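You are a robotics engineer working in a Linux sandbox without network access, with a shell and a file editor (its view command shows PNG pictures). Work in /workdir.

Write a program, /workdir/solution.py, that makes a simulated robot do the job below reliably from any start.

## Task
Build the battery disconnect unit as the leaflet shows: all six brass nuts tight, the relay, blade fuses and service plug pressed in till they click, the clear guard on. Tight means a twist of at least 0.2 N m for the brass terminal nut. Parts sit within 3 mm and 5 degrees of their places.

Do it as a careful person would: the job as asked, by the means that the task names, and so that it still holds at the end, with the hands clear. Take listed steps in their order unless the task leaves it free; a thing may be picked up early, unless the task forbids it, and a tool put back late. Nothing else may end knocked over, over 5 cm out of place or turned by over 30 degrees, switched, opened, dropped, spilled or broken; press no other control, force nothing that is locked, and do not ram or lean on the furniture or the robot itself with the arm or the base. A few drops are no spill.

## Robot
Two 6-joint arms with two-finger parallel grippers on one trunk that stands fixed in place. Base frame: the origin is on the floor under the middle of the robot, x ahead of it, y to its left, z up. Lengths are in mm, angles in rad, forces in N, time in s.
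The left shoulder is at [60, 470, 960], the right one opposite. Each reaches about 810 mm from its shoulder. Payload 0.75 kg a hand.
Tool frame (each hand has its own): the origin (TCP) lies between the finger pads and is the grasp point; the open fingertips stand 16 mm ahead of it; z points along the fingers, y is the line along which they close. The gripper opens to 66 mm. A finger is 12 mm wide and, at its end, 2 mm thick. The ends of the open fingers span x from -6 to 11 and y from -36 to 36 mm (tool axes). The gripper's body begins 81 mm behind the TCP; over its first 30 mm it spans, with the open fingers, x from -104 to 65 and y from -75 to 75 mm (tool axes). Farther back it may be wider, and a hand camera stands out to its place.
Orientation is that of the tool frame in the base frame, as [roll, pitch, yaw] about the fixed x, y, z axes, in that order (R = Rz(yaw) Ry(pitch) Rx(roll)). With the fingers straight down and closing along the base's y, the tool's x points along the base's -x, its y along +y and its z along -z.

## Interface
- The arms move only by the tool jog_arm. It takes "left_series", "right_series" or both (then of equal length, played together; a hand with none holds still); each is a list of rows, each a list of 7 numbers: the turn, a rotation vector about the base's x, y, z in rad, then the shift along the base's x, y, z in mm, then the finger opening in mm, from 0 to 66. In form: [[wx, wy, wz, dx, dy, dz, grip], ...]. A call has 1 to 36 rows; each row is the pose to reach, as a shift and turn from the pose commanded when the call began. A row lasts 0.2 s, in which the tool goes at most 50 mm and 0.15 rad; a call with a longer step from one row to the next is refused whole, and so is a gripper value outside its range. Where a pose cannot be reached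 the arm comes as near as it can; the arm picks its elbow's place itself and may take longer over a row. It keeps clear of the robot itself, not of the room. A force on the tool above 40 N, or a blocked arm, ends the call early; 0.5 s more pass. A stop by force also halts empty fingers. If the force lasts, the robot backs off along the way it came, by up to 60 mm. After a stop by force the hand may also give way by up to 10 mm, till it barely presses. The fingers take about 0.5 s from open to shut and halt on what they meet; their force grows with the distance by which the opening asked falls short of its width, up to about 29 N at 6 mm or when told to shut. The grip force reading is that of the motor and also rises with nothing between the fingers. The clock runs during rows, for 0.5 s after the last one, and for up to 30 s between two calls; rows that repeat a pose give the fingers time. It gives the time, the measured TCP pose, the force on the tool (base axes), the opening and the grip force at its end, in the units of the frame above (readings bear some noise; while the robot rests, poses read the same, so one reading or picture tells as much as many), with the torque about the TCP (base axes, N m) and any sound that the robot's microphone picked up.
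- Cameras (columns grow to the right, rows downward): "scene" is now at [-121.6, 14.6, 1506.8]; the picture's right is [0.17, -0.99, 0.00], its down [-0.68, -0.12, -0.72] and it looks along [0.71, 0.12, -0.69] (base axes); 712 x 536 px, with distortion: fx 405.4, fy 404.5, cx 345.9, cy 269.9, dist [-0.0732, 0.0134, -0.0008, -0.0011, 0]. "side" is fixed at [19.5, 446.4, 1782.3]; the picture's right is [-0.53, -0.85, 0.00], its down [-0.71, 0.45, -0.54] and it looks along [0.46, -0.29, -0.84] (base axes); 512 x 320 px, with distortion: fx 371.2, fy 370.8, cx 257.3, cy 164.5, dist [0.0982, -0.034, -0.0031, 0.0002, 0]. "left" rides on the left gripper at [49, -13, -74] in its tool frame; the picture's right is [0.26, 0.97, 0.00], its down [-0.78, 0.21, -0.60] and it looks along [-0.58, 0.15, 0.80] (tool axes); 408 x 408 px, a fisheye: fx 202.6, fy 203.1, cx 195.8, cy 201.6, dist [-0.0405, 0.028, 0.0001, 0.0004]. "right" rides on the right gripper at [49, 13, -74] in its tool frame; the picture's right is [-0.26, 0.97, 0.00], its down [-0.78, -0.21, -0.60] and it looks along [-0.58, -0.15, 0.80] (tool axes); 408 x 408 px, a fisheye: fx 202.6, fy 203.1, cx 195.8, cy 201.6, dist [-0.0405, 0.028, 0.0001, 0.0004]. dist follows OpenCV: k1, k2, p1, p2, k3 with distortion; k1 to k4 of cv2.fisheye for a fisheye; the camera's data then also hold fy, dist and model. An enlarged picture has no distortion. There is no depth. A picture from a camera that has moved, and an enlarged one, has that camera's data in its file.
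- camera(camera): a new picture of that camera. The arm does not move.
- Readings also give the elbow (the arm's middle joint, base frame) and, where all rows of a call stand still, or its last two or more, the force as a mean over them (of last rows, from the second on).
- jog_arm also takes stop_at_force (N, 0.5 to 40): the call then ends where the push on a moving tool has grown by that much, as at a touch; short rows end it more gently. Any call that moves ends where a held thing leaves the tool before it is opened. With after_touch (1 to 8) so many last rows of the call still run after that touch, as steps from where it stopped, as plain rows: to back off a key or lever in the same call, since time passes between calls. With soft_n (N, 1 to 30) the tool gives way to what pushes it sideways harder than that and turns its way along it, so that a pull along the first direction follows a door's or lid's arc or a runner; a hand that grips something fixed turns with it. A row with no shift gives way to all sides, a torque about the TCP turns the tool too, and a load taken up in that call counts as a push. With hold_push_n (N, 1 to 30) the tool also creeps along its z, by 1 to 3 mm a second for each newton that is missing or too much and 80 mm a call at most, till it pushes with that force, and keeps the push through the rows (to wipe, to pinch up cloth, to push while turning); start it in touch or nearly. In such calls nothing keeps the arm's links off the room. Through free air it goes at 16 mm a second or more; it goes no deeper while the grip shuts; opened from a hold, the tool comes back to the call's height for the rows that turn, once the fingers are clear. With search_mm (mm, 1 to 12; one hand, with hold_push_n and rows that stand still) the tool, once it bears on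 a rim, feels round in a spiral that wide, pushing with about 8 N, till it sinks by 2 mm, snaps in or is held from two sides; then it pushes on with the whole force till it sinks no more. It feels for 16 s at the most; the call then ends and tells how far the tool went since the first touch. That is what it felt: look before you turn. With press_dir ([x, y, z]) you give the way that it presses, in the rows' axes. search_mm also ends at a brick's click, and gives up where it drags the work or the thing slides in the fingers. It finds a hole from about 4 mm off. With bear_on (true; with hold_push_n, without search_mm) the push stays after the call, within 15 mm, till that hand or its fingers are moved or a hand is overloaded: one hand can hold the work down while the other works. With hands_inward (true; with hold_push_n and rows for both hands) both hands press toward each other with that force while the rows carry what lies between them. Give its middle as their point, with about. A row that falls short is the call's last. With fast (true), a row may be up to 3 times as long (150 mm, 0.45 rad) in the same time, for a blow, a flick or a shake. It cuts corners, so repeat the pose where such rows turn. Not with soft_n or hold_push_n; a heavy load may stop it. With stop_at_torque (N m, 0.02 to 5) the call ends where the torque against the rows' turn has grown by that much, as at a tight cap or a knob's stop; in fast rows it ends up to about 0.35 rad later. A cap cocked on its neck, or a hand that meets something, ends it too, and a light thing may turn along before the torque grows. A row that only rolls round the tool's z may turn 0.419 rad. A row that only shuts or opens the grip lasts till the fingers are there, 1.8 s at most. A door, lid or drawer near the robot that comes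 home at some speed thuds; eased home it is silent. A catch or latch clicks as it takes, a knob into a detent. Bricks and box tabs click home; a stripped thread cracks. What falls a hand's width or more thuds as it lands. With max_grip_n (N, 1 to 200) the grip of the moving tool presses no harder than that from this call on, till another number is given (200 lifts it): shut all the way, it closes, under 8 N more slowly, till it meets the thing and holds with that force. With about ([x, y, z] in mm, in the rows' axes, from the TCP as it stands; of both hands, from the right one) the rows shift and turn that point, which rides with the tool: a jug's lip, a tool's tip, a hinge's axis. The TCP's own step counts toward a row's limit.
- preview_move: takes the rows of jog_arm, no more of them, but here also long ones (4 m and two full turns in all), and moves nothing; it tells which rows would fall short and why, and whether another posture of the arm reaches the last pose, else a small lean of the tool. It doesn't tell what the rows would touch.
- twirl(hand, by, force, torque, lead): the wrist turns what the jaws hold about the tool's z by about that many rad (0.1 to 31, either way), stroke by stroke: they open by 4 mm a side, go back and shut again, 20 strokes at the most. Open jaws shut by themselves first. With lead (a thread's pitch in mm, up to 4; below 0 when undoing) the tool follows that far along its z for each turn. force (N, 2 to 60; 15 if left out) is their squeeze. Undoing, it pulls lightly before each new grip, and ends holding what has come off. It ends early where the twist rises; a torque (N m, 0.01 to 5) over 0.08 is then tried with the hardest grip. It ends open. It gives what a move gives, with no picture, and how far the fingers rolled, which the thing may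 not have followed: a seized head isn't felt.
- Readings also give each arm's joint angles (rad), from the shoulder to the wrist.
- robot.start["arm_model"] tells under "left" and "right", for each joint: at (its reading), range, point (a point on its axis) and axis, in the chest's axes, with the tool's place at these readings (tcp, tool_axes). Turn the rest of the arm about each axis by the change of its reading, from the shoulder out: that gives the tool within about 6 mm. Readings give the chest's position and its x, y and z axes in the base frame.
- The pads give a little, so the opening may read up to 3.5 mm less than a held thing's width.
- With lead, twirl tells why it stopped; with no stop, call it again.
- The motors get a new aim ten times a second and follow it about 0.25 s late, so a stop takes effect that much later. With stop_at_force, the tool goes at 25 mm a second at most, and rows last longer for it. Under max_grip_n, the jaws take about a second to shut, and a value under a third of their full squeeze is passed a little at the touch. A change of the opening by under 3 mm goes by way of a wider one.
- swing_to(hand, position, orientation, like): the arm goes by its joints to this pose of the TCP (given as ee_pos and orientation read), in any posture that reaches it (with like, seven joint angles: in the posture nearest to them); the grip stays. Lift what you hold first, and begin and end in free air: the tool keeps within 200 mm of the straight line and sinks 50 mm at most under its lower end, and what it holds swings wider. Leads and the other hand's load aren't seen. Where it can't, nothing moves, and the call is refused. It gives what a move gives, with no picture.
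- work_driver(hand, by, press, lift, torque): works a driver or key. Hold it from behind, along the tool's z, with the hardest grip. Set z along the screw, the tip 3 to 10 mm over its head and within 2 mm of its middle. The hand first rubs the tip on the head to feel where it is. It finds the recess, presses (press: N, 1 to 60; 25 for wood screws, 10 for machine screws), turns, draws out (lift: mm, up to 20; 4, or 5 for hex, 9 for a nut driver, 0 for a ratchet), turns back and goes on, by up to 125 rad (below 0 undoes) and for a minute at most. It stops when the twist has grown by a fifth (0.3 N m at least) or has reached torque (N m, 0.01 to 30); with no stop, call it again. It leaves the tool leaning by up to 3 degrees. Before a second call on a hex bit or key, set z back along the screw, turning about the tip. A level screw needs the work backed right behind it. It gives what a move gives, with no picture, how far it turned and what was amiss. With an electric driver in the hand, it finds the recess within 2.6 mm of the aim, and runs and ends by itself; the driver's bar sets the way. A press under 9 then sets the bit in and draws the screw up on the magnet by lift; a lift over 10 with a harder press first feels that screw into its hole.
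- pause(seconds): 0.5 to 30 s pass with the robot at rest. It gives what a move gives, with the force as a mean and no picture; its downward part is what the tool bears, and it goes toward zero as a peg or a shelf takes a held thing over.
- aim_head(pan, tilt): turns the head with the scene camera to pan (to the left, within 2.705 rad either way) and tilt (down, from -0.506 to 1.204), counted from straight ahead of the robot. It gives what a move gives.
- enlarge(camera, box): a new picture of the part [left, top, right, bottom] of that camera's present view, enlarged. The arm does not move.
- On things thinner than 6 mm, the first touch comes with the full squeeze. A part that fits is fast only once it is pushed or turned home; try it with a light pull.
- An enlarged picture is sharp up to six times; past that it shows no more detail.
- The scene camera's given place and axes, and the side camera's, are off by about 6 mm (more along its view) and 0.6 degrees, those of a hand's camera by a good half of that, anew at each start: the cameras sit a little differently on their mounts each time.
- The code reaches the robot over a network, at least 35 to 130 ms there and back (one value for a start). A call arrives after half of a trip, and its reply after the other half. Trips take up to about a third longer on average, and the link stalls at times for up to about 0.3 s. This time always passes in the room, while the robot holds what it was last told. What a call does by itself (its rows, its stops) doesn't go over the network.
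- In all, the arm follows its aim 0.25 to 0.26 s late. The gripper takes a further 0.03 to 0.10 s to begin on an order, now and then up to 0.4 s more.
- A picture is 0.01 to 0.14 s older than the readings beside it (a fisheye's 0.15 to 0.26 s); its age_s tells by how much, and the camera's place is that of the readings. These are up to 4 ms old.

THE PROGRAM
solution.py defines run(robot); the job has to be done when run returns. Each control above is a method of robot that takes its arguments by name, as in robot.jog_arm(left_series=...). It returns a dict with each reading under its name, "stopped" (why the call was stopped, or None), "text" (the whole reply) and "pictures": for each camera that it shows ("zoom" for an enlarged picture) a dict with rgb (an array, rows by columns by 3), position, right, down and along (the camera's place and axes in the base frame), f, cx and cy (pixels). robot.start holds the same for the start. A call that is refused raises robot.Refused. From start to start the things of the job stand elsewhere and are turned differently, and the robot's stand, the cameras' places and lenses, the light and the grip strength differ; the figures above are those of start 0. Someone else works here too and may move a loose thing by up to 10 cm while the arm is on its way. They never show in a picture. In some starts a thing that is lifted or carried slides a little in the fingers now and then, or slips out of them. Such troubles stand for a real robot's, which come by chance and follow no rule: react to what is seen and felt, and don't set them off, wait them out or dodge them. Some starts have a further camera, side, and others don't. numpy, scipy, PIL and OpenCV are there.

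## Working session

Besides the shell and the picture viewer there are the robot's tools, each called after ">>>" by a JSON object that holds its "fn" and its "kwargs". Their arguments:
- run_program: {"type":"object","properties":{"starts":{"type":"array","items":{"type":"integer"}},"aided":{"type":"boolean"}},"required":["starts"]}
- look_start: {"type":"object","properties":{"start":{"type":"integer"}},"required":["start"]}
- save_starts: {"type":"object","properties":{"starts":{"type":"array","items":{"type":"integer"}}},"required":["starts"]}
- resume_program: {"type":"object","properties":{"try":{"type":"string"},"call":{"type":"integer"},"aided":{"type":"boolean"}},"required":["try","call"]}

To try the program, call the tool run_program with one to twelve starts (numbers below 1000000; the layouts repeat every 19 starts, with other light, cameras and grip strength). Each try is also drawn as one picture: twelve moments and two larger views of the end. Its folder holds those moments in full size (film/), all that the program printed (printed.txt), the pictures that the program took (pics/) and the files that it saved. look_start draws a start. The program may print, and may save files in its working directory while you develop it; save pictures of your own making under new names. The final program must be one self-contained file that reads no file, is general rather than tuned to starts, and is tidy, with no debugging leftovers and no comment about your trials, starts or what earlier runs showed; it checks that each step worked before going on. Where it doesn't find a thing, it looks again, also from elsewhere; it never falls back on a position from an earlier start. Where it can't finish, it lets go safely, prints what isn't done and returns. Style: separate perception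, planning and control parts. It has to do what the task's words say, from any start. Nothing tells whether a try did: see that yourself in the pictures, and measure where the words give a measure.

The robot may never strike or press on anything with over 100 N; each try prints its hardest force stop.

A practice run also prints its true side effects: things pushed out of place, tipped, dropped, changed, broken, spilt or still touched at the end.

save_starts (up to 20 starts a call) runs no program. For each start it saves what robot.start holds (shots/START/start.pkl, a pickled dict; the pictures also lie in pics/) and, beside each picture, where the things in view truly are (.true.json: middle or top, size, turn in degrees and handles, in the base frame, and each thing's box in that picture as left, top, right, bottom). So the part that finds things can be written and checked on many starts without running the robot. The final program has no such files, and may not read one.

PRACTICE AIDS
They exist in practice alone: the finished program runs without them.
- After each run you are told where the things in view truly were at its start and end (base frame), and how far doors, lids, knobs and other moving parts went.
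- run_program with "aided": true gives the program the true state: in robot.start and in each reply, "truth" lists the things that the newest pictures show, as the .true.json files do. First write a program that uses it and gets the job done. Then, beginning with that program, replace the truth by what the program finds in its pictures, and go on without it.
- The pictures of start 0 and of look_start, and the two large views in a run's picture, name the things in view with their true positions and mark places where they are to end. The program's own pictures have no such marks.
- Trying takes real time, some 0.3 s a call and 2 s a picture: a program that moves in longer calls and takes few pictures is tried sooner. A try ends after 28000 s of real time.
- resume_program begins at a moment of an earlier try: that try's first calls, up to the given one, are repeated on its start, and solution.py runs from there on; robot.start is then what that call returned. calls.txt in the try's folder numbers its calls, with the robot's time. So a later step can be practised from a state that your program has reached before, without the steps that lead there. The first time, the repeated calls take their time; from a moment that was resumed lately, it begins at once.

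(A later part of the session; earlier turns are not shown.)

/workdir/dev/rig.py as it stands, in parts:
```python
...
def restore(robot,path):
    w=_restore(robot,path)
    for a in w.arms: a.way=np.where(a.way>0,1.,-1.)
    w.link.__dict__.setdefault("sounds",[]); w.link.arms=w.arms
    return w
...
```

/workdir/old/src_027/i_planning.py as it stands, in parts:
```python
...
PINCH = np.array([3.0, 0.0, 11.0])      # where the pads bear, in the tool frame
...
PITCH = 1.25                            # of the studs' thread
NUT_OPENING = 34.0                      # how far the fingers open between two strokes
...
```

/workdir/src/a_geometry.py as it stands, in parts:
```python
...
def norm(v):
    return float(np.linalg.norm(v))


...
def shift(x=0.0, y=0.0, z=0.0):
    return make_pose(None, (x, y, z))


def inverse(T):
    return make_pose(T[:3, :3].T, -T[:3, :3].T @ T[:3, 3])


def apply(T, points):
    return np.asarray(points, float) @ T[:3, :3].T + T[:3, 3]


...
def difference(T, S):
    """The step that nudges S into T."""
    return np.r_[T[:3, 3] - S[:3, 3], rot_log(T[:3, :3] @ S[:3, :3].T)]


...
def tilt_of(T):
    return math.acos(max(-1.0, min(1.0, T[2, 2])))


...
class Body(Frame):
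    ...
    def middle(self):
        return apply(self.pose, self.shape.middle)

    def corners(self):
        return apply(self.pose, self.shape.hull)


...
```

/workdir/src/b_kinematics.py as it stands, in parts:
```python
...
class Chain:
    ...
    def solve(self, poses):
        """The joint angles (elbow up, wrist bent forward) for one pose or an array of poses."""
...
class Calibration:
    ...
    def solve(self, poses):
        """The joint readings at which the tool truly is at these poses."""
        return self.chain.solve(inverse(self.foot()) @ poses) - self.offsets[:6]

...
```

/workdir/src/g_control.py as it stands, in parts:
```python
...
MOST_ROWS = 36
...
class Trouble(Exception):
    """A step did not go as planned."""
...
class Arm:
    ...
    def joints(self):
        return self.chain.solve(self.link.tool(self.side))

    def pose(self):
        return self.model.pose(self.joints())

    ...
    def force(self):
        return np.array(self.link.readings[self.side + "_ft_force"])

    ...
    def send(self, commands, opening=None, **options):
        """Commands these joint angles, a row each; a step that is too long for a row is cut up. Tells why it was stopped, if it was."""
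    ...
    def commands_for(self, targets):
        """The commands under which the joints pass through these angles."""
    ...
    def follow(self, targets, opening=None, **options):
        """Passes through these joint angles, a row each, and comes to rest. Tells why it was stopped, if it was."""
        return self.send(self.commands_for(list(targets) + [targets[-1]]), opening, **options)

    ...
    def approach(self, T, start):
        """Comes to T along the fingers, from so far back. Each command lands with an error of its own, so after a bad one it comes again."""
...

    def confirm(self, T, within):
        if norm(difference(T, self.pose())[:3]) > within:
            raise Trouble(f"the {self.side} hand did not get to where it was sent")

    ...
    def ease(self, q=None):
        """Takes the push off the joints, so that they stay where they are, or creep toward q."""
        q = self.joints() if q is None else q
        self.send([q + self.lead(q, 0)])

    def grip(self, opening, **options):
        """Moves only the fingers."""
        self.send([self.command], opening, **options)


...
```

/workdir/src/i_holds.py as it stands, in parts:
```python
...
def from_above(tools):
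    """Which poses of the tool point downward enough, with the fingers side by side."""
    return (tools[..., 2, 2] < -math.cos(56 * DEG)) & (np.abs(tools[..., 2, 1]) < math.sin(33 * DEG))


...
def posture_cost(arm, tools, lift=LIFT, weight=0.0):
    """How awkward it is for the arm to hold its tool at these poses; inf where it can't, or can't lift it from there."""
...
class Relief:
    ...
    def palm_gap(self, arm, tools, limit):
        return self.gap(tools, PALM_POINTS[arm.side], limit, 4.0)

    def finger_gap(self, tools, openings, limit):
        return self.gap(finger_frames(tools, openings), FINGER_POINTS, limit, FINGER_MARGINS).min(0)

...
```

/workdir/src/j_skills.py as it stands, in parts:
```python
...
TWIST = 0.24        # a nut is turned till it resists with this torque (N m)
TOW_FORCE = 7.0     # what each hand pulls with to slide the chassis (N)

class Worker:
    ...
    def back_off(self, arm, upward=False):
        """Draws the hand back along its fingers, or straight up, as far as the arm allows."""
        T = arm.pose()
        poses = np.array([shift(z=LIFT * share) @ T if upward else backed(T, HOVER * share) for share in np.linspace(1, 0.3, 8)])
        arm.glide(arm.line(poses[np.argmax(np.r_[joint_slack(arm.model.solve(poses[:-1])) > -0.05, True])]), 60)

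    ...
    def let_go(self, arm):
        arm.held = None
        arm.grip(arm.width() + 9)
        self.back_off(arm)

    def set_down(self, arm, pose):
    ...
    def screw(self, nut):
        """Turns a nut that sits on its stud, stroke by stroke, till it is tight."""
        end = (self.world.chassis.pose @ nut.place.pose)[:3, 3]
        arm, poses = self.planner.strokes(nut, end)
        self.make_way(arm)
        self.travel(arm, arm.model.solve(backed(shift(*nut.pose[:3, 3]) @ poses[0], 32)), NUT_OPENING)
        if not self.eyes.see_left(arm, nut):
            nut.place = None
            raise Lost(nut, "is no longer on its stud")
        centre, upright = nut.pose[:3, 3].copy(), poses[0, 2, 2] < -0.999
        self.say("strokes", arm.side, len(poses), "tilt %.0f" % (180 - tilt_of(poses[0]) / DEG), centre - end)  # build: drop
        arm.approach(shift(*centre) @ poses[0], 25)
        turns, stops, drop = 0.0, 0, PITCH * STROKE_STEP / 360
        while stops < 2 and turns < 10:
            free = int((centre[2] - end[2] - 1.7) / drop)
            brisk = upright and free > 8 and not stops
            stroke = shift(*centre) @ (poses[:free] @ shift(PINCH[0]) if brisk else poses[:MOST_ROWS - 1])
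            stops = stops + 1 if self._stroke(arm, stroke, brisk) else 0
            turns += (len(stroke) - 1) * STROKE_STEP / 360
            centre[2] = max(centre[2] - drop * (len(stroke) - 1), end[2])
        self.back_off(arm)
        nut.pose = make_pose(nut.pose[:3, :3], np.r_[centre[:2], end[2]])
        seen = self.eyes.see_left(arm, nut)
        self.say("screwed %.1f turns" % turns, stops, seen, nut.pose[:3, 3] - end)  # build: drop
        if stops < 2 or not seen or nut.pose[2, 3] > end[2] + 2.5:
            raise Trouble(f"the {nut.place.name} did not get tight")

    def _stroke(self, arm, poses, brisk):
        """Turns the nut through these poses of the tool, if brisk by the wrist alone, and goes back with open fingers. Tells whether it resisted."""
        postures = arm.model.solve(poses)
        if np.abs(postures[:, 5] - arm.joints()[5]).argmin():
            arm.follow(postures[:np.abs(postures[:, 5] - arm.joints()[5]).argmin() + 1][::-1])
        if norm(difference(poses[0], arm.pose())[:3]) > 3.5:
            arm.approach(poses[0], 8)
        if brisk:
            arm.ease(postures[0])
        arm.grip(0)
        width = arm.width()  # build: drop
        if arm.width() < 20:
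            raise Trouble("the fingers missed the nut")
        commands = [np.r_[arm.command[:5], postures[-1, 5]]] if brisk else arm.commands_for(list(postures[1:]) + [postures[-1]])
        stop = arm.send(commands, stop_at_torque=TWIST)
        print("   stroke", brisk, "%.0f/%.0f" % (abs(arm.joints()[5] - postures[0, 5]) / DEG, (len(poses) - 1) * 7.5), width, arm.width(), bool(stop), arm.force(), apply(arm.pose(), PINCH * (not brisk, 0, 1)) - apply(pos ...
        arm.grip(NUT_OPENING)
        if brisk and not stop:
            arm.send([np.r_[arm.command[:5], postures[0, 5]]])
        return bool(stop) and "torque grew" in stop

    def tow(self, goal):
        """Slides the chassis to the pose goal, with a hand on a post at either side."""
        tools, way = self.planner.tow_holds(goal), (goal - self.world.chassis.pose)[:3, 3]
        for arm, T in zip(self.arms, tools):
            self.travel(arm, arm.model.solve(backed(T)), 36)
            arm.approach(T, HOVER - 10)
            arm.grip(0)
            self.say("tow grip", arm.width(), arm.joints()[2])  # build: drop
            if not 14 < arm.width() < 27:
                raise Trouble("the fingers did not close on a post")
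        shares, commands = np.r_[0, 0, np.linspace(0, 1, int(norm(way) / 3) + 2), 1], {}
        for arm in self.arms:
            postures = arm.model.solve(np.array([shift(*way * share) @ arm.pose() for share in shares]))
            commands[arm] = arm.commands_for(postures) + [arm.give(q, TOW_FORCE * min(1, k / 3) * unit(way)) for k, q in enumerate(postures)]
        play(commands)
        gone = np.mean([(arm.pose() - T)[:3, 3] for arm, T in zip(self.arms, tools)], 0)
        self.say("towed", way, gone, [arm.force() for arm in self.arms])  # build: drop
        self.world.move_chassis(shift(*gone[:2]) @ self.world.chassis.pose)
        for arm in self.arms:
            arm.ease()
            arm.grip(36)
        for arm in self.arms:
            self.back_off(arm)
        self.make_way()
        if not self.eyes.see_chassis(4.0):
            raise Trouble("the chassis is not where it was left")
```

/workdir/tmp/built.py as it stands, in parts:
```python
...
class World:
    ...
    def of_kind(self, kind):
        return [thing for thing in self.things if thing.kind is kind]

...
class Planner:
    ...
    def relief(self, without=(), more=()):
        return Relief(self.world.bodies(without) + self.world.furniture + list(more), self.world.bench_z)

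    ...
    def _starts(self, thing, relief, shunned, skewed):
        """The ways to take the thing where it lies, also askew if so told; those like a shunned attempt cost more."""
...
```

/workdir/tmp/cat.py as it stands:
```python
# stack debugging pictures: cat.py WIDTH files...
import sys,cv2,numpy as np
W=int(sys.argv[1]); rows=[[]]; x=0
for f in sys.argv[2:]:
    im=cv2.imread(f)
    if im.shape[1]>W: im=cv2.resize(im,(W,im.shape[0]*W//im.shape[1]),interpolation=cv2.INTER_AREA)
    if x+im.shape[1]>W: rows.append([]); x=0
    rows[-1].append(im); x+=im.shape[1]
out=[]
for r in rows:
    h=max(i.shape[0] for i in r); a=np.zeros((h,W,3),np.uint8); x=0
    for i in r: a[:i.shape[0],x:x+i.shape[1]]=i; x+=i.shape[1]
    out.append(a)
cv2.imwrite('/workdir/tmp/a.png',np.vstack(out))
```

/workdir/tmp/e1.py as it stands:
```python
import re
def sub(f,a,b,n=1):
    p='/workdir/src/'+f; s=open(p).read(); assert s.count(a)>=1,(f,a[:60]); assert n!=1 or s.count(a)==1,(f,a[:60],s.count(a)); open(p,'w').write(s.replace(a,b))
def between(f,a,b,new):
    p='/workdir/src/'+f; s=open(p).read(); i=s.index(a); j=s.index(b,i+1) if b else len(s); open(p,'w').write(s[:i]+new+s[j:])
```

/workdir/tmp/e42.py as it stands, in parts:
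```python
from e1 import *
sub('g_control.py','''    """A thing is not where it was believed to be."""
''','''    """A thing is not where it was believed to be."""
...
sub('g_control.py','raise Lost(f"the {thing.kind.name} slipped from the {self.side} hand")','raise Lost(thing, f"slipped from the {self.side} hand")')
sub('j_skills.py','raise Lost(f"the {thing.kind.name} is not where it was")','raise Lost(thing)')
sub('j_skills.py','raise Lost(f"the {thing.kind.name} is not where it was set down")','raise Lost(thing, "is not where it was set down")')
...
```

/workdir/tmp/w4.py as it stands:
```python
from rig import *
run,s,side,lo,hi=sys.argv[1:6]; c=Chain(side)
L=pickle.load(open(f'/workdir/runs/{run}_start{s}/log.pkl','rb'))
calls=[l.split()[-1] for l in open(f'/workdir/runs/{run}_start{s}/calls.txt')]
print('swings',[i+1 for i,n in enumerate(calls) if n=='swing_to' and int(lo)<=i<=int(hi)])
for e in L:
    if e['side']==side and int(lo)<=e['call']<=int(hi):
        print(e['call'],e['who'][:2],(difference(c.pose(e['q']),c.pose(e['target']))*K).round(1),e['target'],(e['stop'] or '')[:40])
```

```bash
cd /workdir; ./py tmp/w4.py 036 17 left 846 942 | cut -c1-130; grep -n -A16 "848 1602s" runs/036_start17/printed.txt | cut -c1-180 | grep -v "   !"; grep -A3 "940 1862s" runs/036_start17/printed.txt | cut -c1-150; grep -h "stroke False" runs/033*/printed.txt runs/036_start1[1-8]/printed.txt | awk '{gsub(/[][]/," "); n=NF; d=sqrt($(n-2)^2+$(n-1)^2); if (d>3.5) print}' | cut -c1-120 | head -30
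```

```text
swings [916, 921, 926, 931, 936]
846 ['glide', 'travel'] [-0.1 -0.2 -0.1  0.2  0.1  0.2] [ 0.88  0.91  0.79 -0.32  1.41  1.38] 
849 ['glide', 'approach'] [-1.1 -0.2 -0.7 -0.1 -0.1  0.1] [ 0.86  0.95  0.82 -0.33  1.34  1.38] 
853 ['_stroke', 'screw'] [-0.5 -0.5  0.2 -0.1 -0.1 -0.2] [ 0.86  0.95  0.82 -0.33  1.34  1.38] 
857 ['_stroke', 'screw'] [-1.2 -0.5  1.2  0.  -0.1 -0.1] [ 0.86  0.95  0.82 -0.33  1.34  1.38] 
861 ['_stroke', 'screw'] [-1.1 -0.5  0.1 -0.1 -0.2  0.3] [ 0.86  0.95  0.82 -0.33  1.33  1.38] 
865 ['_stroke', 'screw'] [-1.4 -0.6  0.6 -0.2 -0.1 -0.3] [ 0.86  0.95  0.82 -0.33  1.33  1.39] 
869 ['_stroke', 'screw'] [-0.7 -1.   0.2 -0.   0.   0.1] [ 0.86  0.95  0.82 -0.33  1.33  1.39] 
873 ['_stroke', 'screw'] [-0.5 -0.9  0.7 -0.1 -0.1 -0.3] [ 0.86  0.95  0.82 -0.33  1.33  1.39] 
877 ['_stroke', 'screw'] [-0.5 -0.5  1.1 -0.1 -0.1 -0.3] [ 0.86  0.95  0.82 -0.33  1.33  1.39] 
881 ['_stroke', 'screw'] [-0.7 -0.8  0.5  0.1  0.1  0.1] [ 0.86  0.95  0.82 -0.33  1.33  1.39] 
885 ['_stroke', 'screw'] [-1.3 -0.7  0.9 -0.1 -0.1  0. ] [ 0.86  0.95  0.82 -0.33  1.33  1.39] 
889 ['_stroke', 'screw'] [-0.9 -0.9  0.2 -0.1 -0.1 -0.1] [ 0.86  0.96  0.82 -0.33  1.33  1.39] 
893 ['_stroke', 'screw'] [-1.3 -1.   0.9  0.1  0.1 -0.2] [ 0.86  0.96  0.82 -0.33  1.33  1.39] 
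897 ['_stroke', 'screw'] [-1.  -0.8  0.5  0.2 -0.1  0.1] [ 0.86  0.96  0.83 -0.33  1.32  1.39] 
901 ['_stroke', 'screw'] [-1.4 -0.2  1.3 -0.1 -0.1 -0.3] [ 0.86  0.96  0.83 -0.33  1.32  1.39] 
905 ['_stroke', 'screw'] [-0.8 -0.2  1.1 -0.1 -0.1  0. ] [ 0.86  0.96  0.83 -0.33  1.32  1.39] 
909 ['_stroke', 'screw'] [-1.6 -0.4  1.4 -0.  -0.3  0.1] [ 0.86  0.96  0.83 -0.33  1.32  1.39] 
913 ['_stroke', 'screw'] [-0.8 -0.3  0.4  0.2 -0.1 -0.1] [ 0.86  0.96  0.83 -0.33  1.32  1.39] 
918 ['_stroke', 'screw'] [-0.1 -1.  -0.3  0.1  0.2 -0.2] [ 0.86  0.96  0.83 -0.33  1.32  1.39] 
923 ['_stroke', 'screw'] [ 0.2 -0.  -0.3  0.   0.2 -0.1] [ 0.86  0.96  0.83 -0.33  1.32  1.39] 
928 ['_stroke', 'screw'] [-0.2 -0.6 -0.2 -0.1  0.  -0.1] [ 0.86  0.96  0.83 -0.33  1.32  1.39] 
933 ['glide', 'approach'] [-0.3  0.4 -0.4 -0.1  0.2 -0.2] [ 0.86  0.96  0.83 -0.33  1.32  1.39] 
938 ['glide', 'back_off'] [ 0.3 -0.9  1.7 -0.3 -0.   0.1] [ 0.88  0.88  0.83 -0.31  1.37  1.36] 
942 ['glide', 'travel'] [-0.2 -0.2 -0.5 -0.  -0.1 -0. ] [ 0.21  0.6   1.79  0.64  1.13 -2.42] 
190:[848 1602s c92 f84] strokes left 20 tilt 17 [ 0.48 -0.36  7.46]
191-   stroke False 80/142 25.1 23.1 True [ 7.3 -7.4  1.1] [-6.68  6.6   0.05]
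193-   stroke False 149/142 25.8 0.1 True [ 2.5 -2.3 -0.7] [ 9.78 18.38 -3.84]
195-   stroke False 93/142 25.1 0.0 True [ 2.4 -2.3 -0.1] [-4.99 14.91 -3.37]
196-   stroke False 2/142 25.3 24.7 True [ 5.2 -6.3 -2.4] [-2.33 -4.87  0.08]
197-   stroke False 1/142 25.3 25.4 True [-5.5  6.  -4. ] [ 0.61 -2.2  -0.31]
198-   left q 0.58 [ 3.52 -1.08  0.22 -0.   -0.41  1.75]
199-[940 1862s c93 f85] screwed 8.3 turns 2 True [ 4.01 -1.43  0.22]
200-[940 1862s c93 f85] == front middle nut
201-   chassis q 0.59 [ 2.42 -0.75 -0.82]
202-[941 1862s c93 f86] plan 2.2 (True, 'left')
203-[944 1870s c94 f87] take nut left off 0.5 1.2 tilt 38 up 0.0
204-   at grasp [-0.35  0.21 -0.89  0.03  0.14 -0.25] width 25.8 26.8 28.7
205-   held q 0.63 [ 0.31 -0.16 -0.6  -0.11  0.25 -0.28]
206-   held q 0.64 [ 0.64 -0.29 -0.81  0.47  0.51 -0.16]
[940 1862s c93 f85] screwed 8.3 turns 2 True [ 4.01 -1.43  0.22]
[940 1862s c93 f85] == front middle nut
   chassis q 0.59 [ 2.42 -0.75 -0.82]
[941 1862s c93 f86] plan 2.2 (True, 'left')
[944 1870s c94 f87] take nut left off 0.5 1.2 tilt 38 up 0.0
   stroke False 37/38 25.8 24.1 True   6.3 -2.5 -0.9    0.62 -3.52  0.47 
   stroke False 23/75 23.7 22.8 True  -9.7 -4.9 -3.9   -1.88  3.37 -1.36 
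   stroke False 102/255 25.9 22.0 True   8.1  9.4 -0.2    4.08 -9.69  0.71 
   stroke False 30/255 25.6 25.2 True   7.1 -8.1 -0.1   -1.22 -3.82  0.7  
   stroke False 71/255 24.2 23.0 True  -3.8 -4.   0.8    7.66 -7.48  0.91 
   stroke False 37/255 25.7 25.5 True  10.9 12.3  0.5    4.12 -0.67  0.33 
   stroke False 65/255 25.1 21.4 True  -2.8  1.1  0.1    -7.27 -10.23   0.34 
   stroke False 80/255 25.9 22.0 True   7.7 -8.5  0.7   -9.89 -7.37 -0.23 
   stroke False 119/255 26.0 10.6 True  -6.6  9.3 -2.4   -18.99   1.15   0.68 
   stroke False 55/255 25.6 25.1 True   -7.9 -12.2  -0.5    3.72 -1.01  0.79 
   stroke False 30/165 25.8 24.1 True   1.7 -0.6 -2.4   -4.28 -0.81 -0.74 
   stroke False 91/255 25.8 25.0 True  -11.3  15.9  -1.2   3.39 2.23 0.49 
   stroke False 39/255 25.3 24.1 True  -5.6  7.2  0.2   -2.08 -4.55  0.16 
   stroke False 77/255 26.0 23.8 True  -8.   5.4  1.4   -5.82 -7.71  0.24 
   stroke False 122/255 25.6 9.4 True   1.6 -1.9  0.2   -18.7   -0.57   0.83 
   stroke False 241/255 25.6 24.9 True  -12.6 -11.1  -1.6    5.11 -3.18  1.07 
   stroke False 80/142 25.1 23.1 True   7.3 -7.4  1.1   -6.68  6.6   0.05 
   stroke False 149/142 25.8 0.1 True   2.5 -2.3 -0.7    9.78 18.38 -3.84 
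   stroke False 93/142 25.1 0.0 True   2.4 -2.3 -0.1   -4.99 14.91 -3.37 
   stroke False 2/142 25.3 24.7 True   5.2 -6.3 -2.4   -2.33 -4.87  0.08 
   stroke False 36/255 26.1 25.5 True  -6.1  5.3  0.1   -0.82 -5.08  0.86 
   stroke False 81/255 25.8 22.3 True   6.9 -8.2  0.3   -11.44  -5.34   1.01 
```

```bash
cd /workdir; cat > tmp/ed.py <<'EOF'
from e1 import *
between('j_skills.py','        arm.approach(shift(*centre) @ poses[0], 25)\n','        self.back_off(arm)\n        nut.pose','''        turns, stops, stop, drop = 0.0, 0, None, PITCH * STROKE_STEP / 360
        tested = False  # build: drop
        while stops < 2 and turns < 1.4 * USUAL_TURNS:
            free, wary = int((centre[2] - end[2] - 1.7) / drop), bool(stop) or turns > 1.2 * USUAL_TURNS
            brisk = upright and free > 8 and not wary
            stroke = shift(*centre) @ (poses[:free] @ shift(PINCH[0]) if brisk else poses[:7 if wary else MOST_ROWS - 1])
            if not brisk and not wary and not tested:  # build: drop
                tested = print("   slow test at %.1f turns:" % turns, self._stroke(arm, stroke[:7], False, True)) or True  # build: drop
            stop = self._stroke(arm, stroke, brisk, wary)
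            stops = stops + ("torque grew" in stop) if stop else 0
            turns += (len(stroke) - 1) * STROKE_STEP / 360
            centre[2] = max(centre[2] - drop * (len(stroke) - 1), end[2])
''')
between('j_skills.py','    def _stroke(self','    def tow(','''    def _stroke(self, arm, poses, brisk, wary):
        """Turns the nut through these poses of the tool: if brisk by the wrist alone, if wary slowly, so that
        the twist shows before the fingers slip. Tells why it was stopped, if it was."""
        postures = arm.model.solve(poses)
        back = np.abs(postures[:, 5] - arm.joints()[5]).argmin()
        if back:
            arm.follow(postures[back::-1])
        for attempt in range(4):
            if not arm.near(poses[0], 3.0):
                arm.approach(poses[0], 8)
            if brisk:
                arm.ease(None if attempt else postures[0])
            if arm.near(poses[0], 3.0):
                break
        arm.confirm(poses[0], 4.0)
        arm.grip(0)
        width = arm.width()  # build: drop
        if arm.width() < 20:
            raise Trouble("the fingers missed the nut")
        rows = np.vstack([np.linspace(a, b, 4 if wary else 2)[1:] for a, b in zip(postures, postures[1:])] + [postures[-1]])
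        stop = arm.send([np.r_[arm.command[:5], postures[-1, 5]]] if brisk else arm.commands_for(rows), stop_at_torque=TWIST)
        print("   stroke", "brisk" if brisk else "wary" if wary else "plain", attempt, "%.0f/%.0f" % (abs(arm.joints()[5] - postures[0, 5]) / DEG, (len(poses) - 1) * 7.5), width, arm.width(), bool(stop), arm.force(), apply(arm.pose(), PINCH * (not brisk, 0, 1)) - apply(poses[0], PINCH * (not brisk, 0, 1))) if stop or wary or len(poses) > 20 else None  # build: drop
        arm.grip(NUT_OPENING)
        if brisk and not stop:
            arm.send([np.r_[arm.command[:5], postures[0, 5]]])
        return stop

''')
sub('j_skills.py','TOW_FORCE = 7.0 ','USUAL_TURNS = 6.3   # from the tip of its stud to where a nut bears\nTOW_FORCE = 7.0 ')
sub('g_control.py','''    def confirm(self, T, within):
        if norm(difference(T, self.pose())[:3]) > within:
''','''    def near(self, T, within):
        return norm(difference(T, self.pose())[:3]) < within

    def confirm(self, T, within):
        if not self.near(T, within):
''')
EOF
cd tmp && python3 ed.py; cd ..; ls runs/036_start16/ | grep -v "^ck" | tail -8 ; grep -A14 "== green blade" runs/036_start16/printed.txt | cut -c1-140; ./py tmp/cat.py 1400 runs/036_start16/f145* 
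```

```text
f235_inspect.jpg
f236_inspect.jpg
film
film.png
log.pkl
pics
printed.txt
solution.py
[989 1747s c94 f134] == green blade fuse
   chassis q 0.56 [-0.   -0.01 -0.02]
[990 1747s c96 f135] plan inf None
[993 1753s c98 f136] plan inf None
[996 1757s c101 f137] plan inf None
[999 1761s c104 f138] plan inf None
[1002 1765s c106 f139] plan inf None
[1005 1769s c109 f140] plan inf None
[1008 1773s c111 f141] plan inf None
   miss glide travel [-1.36 -0.79 -3.94  0.01  0.53 -0.06] q [ 0.45  0.78  1.02 -0.01  0.88  1.75] dq [-1.38  2.97  5.34  5.23 -0.1  -1.85] 
[1011 1776s c114 f142] plan inf None
[1014 1780s c116 f143] plan inf None
[1017 1784s c119 f144] plan inf None
Trouble: there is no way to get the green blade fuse into its place.
[1020 1788s c120 f145] trouble
```

View /workdir/runs/036_start16/film.png

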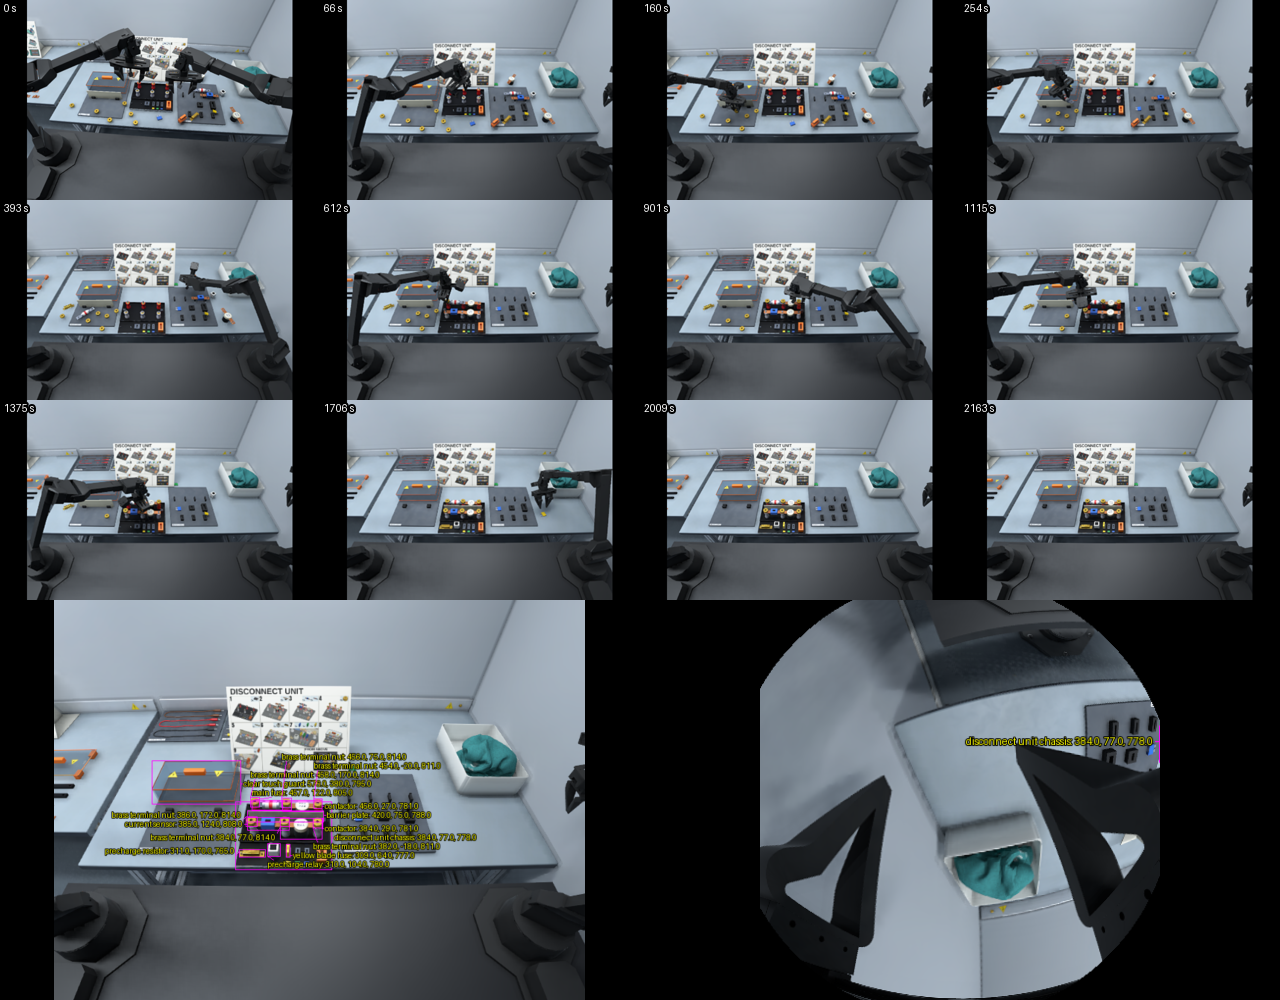

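```bash
cd /workdir; ./py tmp/cat.py 1100 runs/036_start16/f136* runs/036_start16/f141*; cat > tmp/a.py <<'EOF'
from rig import *
w=restore(None,'036_start16/ck_0989*'); P=w.planner; W=w.world
t=W.of_kind(BLADE_FUSES[1])[0]; print(t.kind.name,t.middle(),apply(inverse(W.bench),t.corners()).round(),(inverse(W.bench)@t.pose)[:3,:3])
H=P.holds(t.kind); relief=P.relief([t]); arm=w.arms[1]
tools=t.pose@H.poses; ok=from_above(tools); pc=posture_cost(arm,tools[ok]); print(ok.sum(),np.isfinite(pc).sum())
T=tools[ok][np.isfinite(pc)]; wd=H.widths[ok][np.isfinite(pc)]
for Ti,wi,c,p,f in zip(T,wd,pc[np.isfinite(pc)],relief.palm_gap(arm,T,10),relief.finger_gap(shift(z=1.2)@T,wd+6,3)):
    if f>-3: print('tilt %.0f'%(180-tilt_of(Ti)/DEG),wi,'cost %.1f palm %.1f finger %.1f'%(c,p,f),Ti[:3,2])
for sk in (False,True): print(P._starts(t,relief,(),sk).costs.min(1))
EOF
./py tmp/a.py | head -50
```

```text
green blade fuse [ 704.88 -147.28  742.82] [[212. 206.   7.]
 [240. 206.   7.]
 [212. 205.   0.]
 [240. 206.   0.]
 [212. 187.   9.]
 [212. 184.   9.]
 [241. 188.   9.]
 [241. 184.   9.]
 [212. 187.   1.]
 [212. 183.   1.]
 [241. 187.   0.]
 [241. 184.   1.]
 [215. 217.   4.]
 [215. 217.   2.]
 [237. 218.   4.]
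 [236. 218.   2.]] [[-0.01  1.    0.02]
 [-0.05  0.02 -1.  ]
 [-1.   -0.01  0.05]]
450 37
[inf inf]
[inf inf]
```

View /workdir/tmp/a.png

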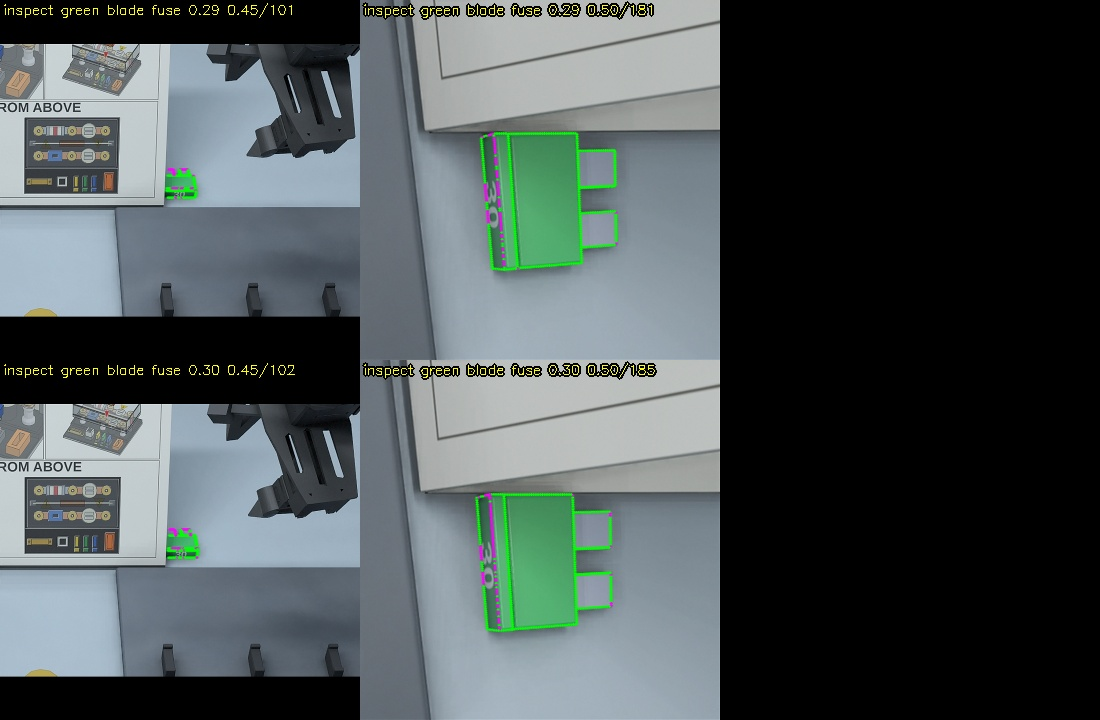

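```bash
cd /workdir; grep -n -A6 "^def tool_axes" src/*.py; grep -n -A12 "^def finger_pieces" src/d_models.py; grep -n -B1 -A22 "^class Thing" src/*.py | head -50; grep -n "^class Kind" -A32 src/d_models.py; sed -n 178,199p src/d_models.py; cat dev/offline.py
```

```text
src/b_kinematics.py:62:def tool_axes(tilt, heading, yaw):
src/b_kinematics.py-63-    """A tool that points down, its x along yaw, then is tilted so that the fingers point toward heading."""
src/b_kinematics.py-64-    return rot_exp(tilt * np.array([math.sin(heading), -math.cos(heading), 0])) @ rot_z(yaw) @ rot_x(math.pi)
src/b_kinematics.py-65-
src/b_kinematics.py-66-
src/b_kinematics.py-67-class Calibration:
src/b_kinematics.py-68-    """What the readings of one arm leave out: offsets of its joints, of its foot and of its camera on the hand."""
117:def finger_pieces(side):
118-    """A finger of the shut hand, in the tool frame. The inner faces meet at the tips and part toward the palm."""
119-    sections = ((16, -2.5, 8.5, 0, 1.5), (-40, -23, 23, 6.3, 27), (-53, -27, 31, 7.8, 28), (-60, -25, 31, 8, 28), (-74, -18, 23, 8, 28))
120-    return [Piece([(x, side * y, z) for z, x0, x1, y0, y1 in pair for x in (x0, x1) for y in (y0, y1)], "finger", edges=False)
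121-            for pair in zip(sections, sections[1:])]
122-
123-
124-def palm_pieces(side):
125-    """The rest of the hand: the rail, the wrist, the big camera on its bracket and the small camera."""
126-    rail = [(s * x, t * y, z) for x, y in ((34, 36), (20, 76)) for s in (-1, 1) for t in (-1, 1) for z in (-98, -76)]
127-    boxes = (((-34, 34), (-32, 32), (-235, -98)), ((-104, -30), (-23, 23), (-130, -81)), ((32, 66), span(13 if side == "right" else -13, 26), (-98, -66)))
128-    return [Piece(rail, "finger", edges=False)] + [box(*b, material, edges=False) for b, material in zip(boxes, ("finger", "finger", "clear"))]
129-
src/d_models.py-194-
src/d_models.py:195:class Thing(Body):
src/d_models.py-196-    def __init__(self, kind, pose):
src/d_models.py-197-        super().__init__(kind.shape, pose)
src/d_models.py-198-        self.kind = kind
src/d_models.py-199-        self.place = None       # its place on the chassis, once it is there
146:class Kind:
147-    """A kind of thing.
148-
149-    marks: the materials by which it is sought, each with the radius in which it shows.
150-    turns: the rotations that leave it as it is.  level: it only ever stands upright.
151-    plain: the pieces that show their colours plainly, if not all do.  weight: in N.
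152-    """
153-
154-    def __init__(self, name, pieces, marks=(), count=1, turns=(HALF_TURN,), level=False, plain=None, weight=0.3):
155-        self.name, self.shape, self.marks, self.count, self.level = name, Shape(pieces), marks, count, level
156-        self.weight = weight
157-        self.plain = Shape(plain) if plain else self.shape
158-        self.turns = np.array([np.eye(3), *turns])
159-
160-    def look_alikes(self, T):
161-        """Other poses in which its main piece has the same outline."""
162-        low, high = self.shape.low[0], self.shape.high[0]
163-        flips = [rot_x(math.pi), rot_y(math.pi)] + [rot_z(math.pi / len(self.turns))] * int(abs((high - low) @ (1, -1, 0)) < 1)
164-        known, poses = list(self.turns), []
165-        for R in flips:
166-            if not self.level and min(norm(R - turn) for turn in known) > 0.1:
167-                known += list(R @ self.turns)
168-                poses.append(T @ turned_about(np.eye(4), R, (low + high) / 2))
169-        return poses
170-
171-    def nearest(self, T, S):
172-        """Of the poses that are the same as T by its symmetry, the one nearest to S."""
173-        return T @ make_pose(self.turns[np.einsum("ij,sij->s", S[:3, :3], T[:3, :3] @ self.turns).argmax()])
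174-
175-    def off(self, T, S):
176-        """How far two of its poses are apart (mm and rad), allowing for its symmetry."""
177-        return norm(apply(T, self.shape.middle) - apply(S, self.shape.middle)), norm(difference(self.nearest(T, S), S)[3:])
178-


CHASSIS = Kind("chassis", chassis_pieces(), (("orange", 12), ("red", 90)), turns=(), level=True)
TRAYS = (Kind("left mat", left_tray_pieces()), Kind("right mat", right_tray_pieces()))
CONTACTOR = Kind("contactor", contactor_pieces(), (("cream", 10), ("copper", 30), ("black", 25)), count=2, weight=2.8)
SENSOR = Kind("current sensor", sensor_pieces(), (("blue", 10), ("copper", 30)), weight=0.8)
MAIN_FUSE = Kind("main fuse", main_fuse_pieces(), (("red", 6), ("white", 12)), turns=(HALF_TURN, rot_x(math.pi), rot_y(math.pi)), weight=1.2)
NUT = Kind("nut", nut_pieces(), (("brass", 7),), count=6, turns=[rot_z(k * 30 * DEG) for k in range(1, 12)])
BARRIER = Kind("barrier plate", barrier_pieces(), (("cream", 22),), level=True, weight=0.6)
RELAY = Kind("relay", relay_pieces(), (("white", 10), ("black", 14)))
RESISTOR = Kind("resistor", resistor_pieces(), (("brass", 10),))
BLADE_FUSES = [Kind(colour + " blade fuse", blade_fuse_pieces(colour), ((colour, 7),)) for colour in FUSE_X]
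GUARD = Kind("guard", guard_pieces(), (("orange", 12), ("yellow", 70)), level=True, plain=guard_top_pieces(), weight=2.2)
PLUG = Kind("service plug", plug_pieces(), (("orange", 12),))
PARTS = [CONTACTOR, SENSOR, MAIN_FUSE, NUT, BARRIER, RELAY, RESISTOR, *BLADE_FUSES, GUARD, PLUG]


class Thing(Body):
    def __init__(self, kind, pose):
        super().__init__(kind.shape, pose)
        self.kind = kind
        self.place = None       # its place on the chassis, once it is there
from rig import *
class FakeArm:
    def __init__(s,side):
        s.side=side; s.chain=Chain(side); s.held=None; s.opening=66
        cam=make_pose(np.array([[.26*(1 if side=='left' else -1),-.78,-.58],[.97,.21*(1 if side=='left' else -1),.15*(1 if side=='left' else -1)],[0,-.6,.8]]),(49,-13 if side=='left' else 13,-74))
        s.model=Calibration(s.chain,cam); s.q=Worker.rest_posture(s)
    def joints(s): return s.q
    def pose(s): return s.model.pose(s.q)
    def width(s): return s.opening
KINDS={k.name:k for k in PARTS}
def world(n):
    d=pickle.load(open(f'/workdir/tmp/det{n}.pkl','rb')); W=World(); A=shift(z=740-d['bench_z'])
    W.bench_z=740.; W.bench=A@d['bench']; W.chassis=Thing(CHASSIS,A@d['chassis']); W.trays=[Thing(k,A@T) for k,T in zip(TRAYS,d['trays'])]
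    W.head=Frame(A@d['head']); W.furniture=[Body(s,W.bench) for s in (LEAFLET,TUB)]+[Body(DECK,np.eye(4))]; W.things=[Thing(KINDS[k],A@T) for k,T in d['things']]
    for t in W.things: t.pose=W.lowered(t.shape,t.pose,unit(t.middle()-W.head.pose[:3,3]))
    for t in W.of_kind(RESISTOR):
        if t.pose[2,2]<-.5: t.pose=W.lowered(t.shape,turned_about(t.pose,rot_exp(t.pose[:3,0]*math.pi),t.middle()),-UP)
    return W
def topview(W,scale=0.42,extra=(),title=''):
    im=np.full((int(760*scale),int(1400*scale),3),235,np.uint8)
    def px(p): p=np.asarray(p); return np.round(16*scale*np.stack([700-p[...,1],900-p[...,0]],-1)).astype(np.int32)
    cv2.polylines(im,[px(apply(W.bench,[(BENCH_X[0],BENCH_Y[0],0),(BENCH_X[1],BENCH_Y[0],0),(BENCH_X[1],BENCH_Y[1],0),(BENCH_X[0],BENCH_Y[1],0)]))],True,(0,0,0),1,cv2.LINE_AA,4)
    names=list(COLOURS); ps=[(apply(b.pose,p.points),COLOURS[names[p.material]] if names[p.material]!='mat' else (170,175,185)) for b in W.bodies()+W.furniture+list(extra) for p in b.shape.pieces]
    for P,c in sorted(ps,key=lambda t:t[0][:,2].max()): cv2.fillConvexPoly(im,cv2.convexHull(px(P)),c,cv2.LINE_AA,4)
    for y in (470,-470):
        for r in (575,700): cv2.circle(im,tuple(px((60,y,0))),int(16*scale*r),(255,0,255),1,cv2.LINE_AA,4)
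    return label(im,title)
```

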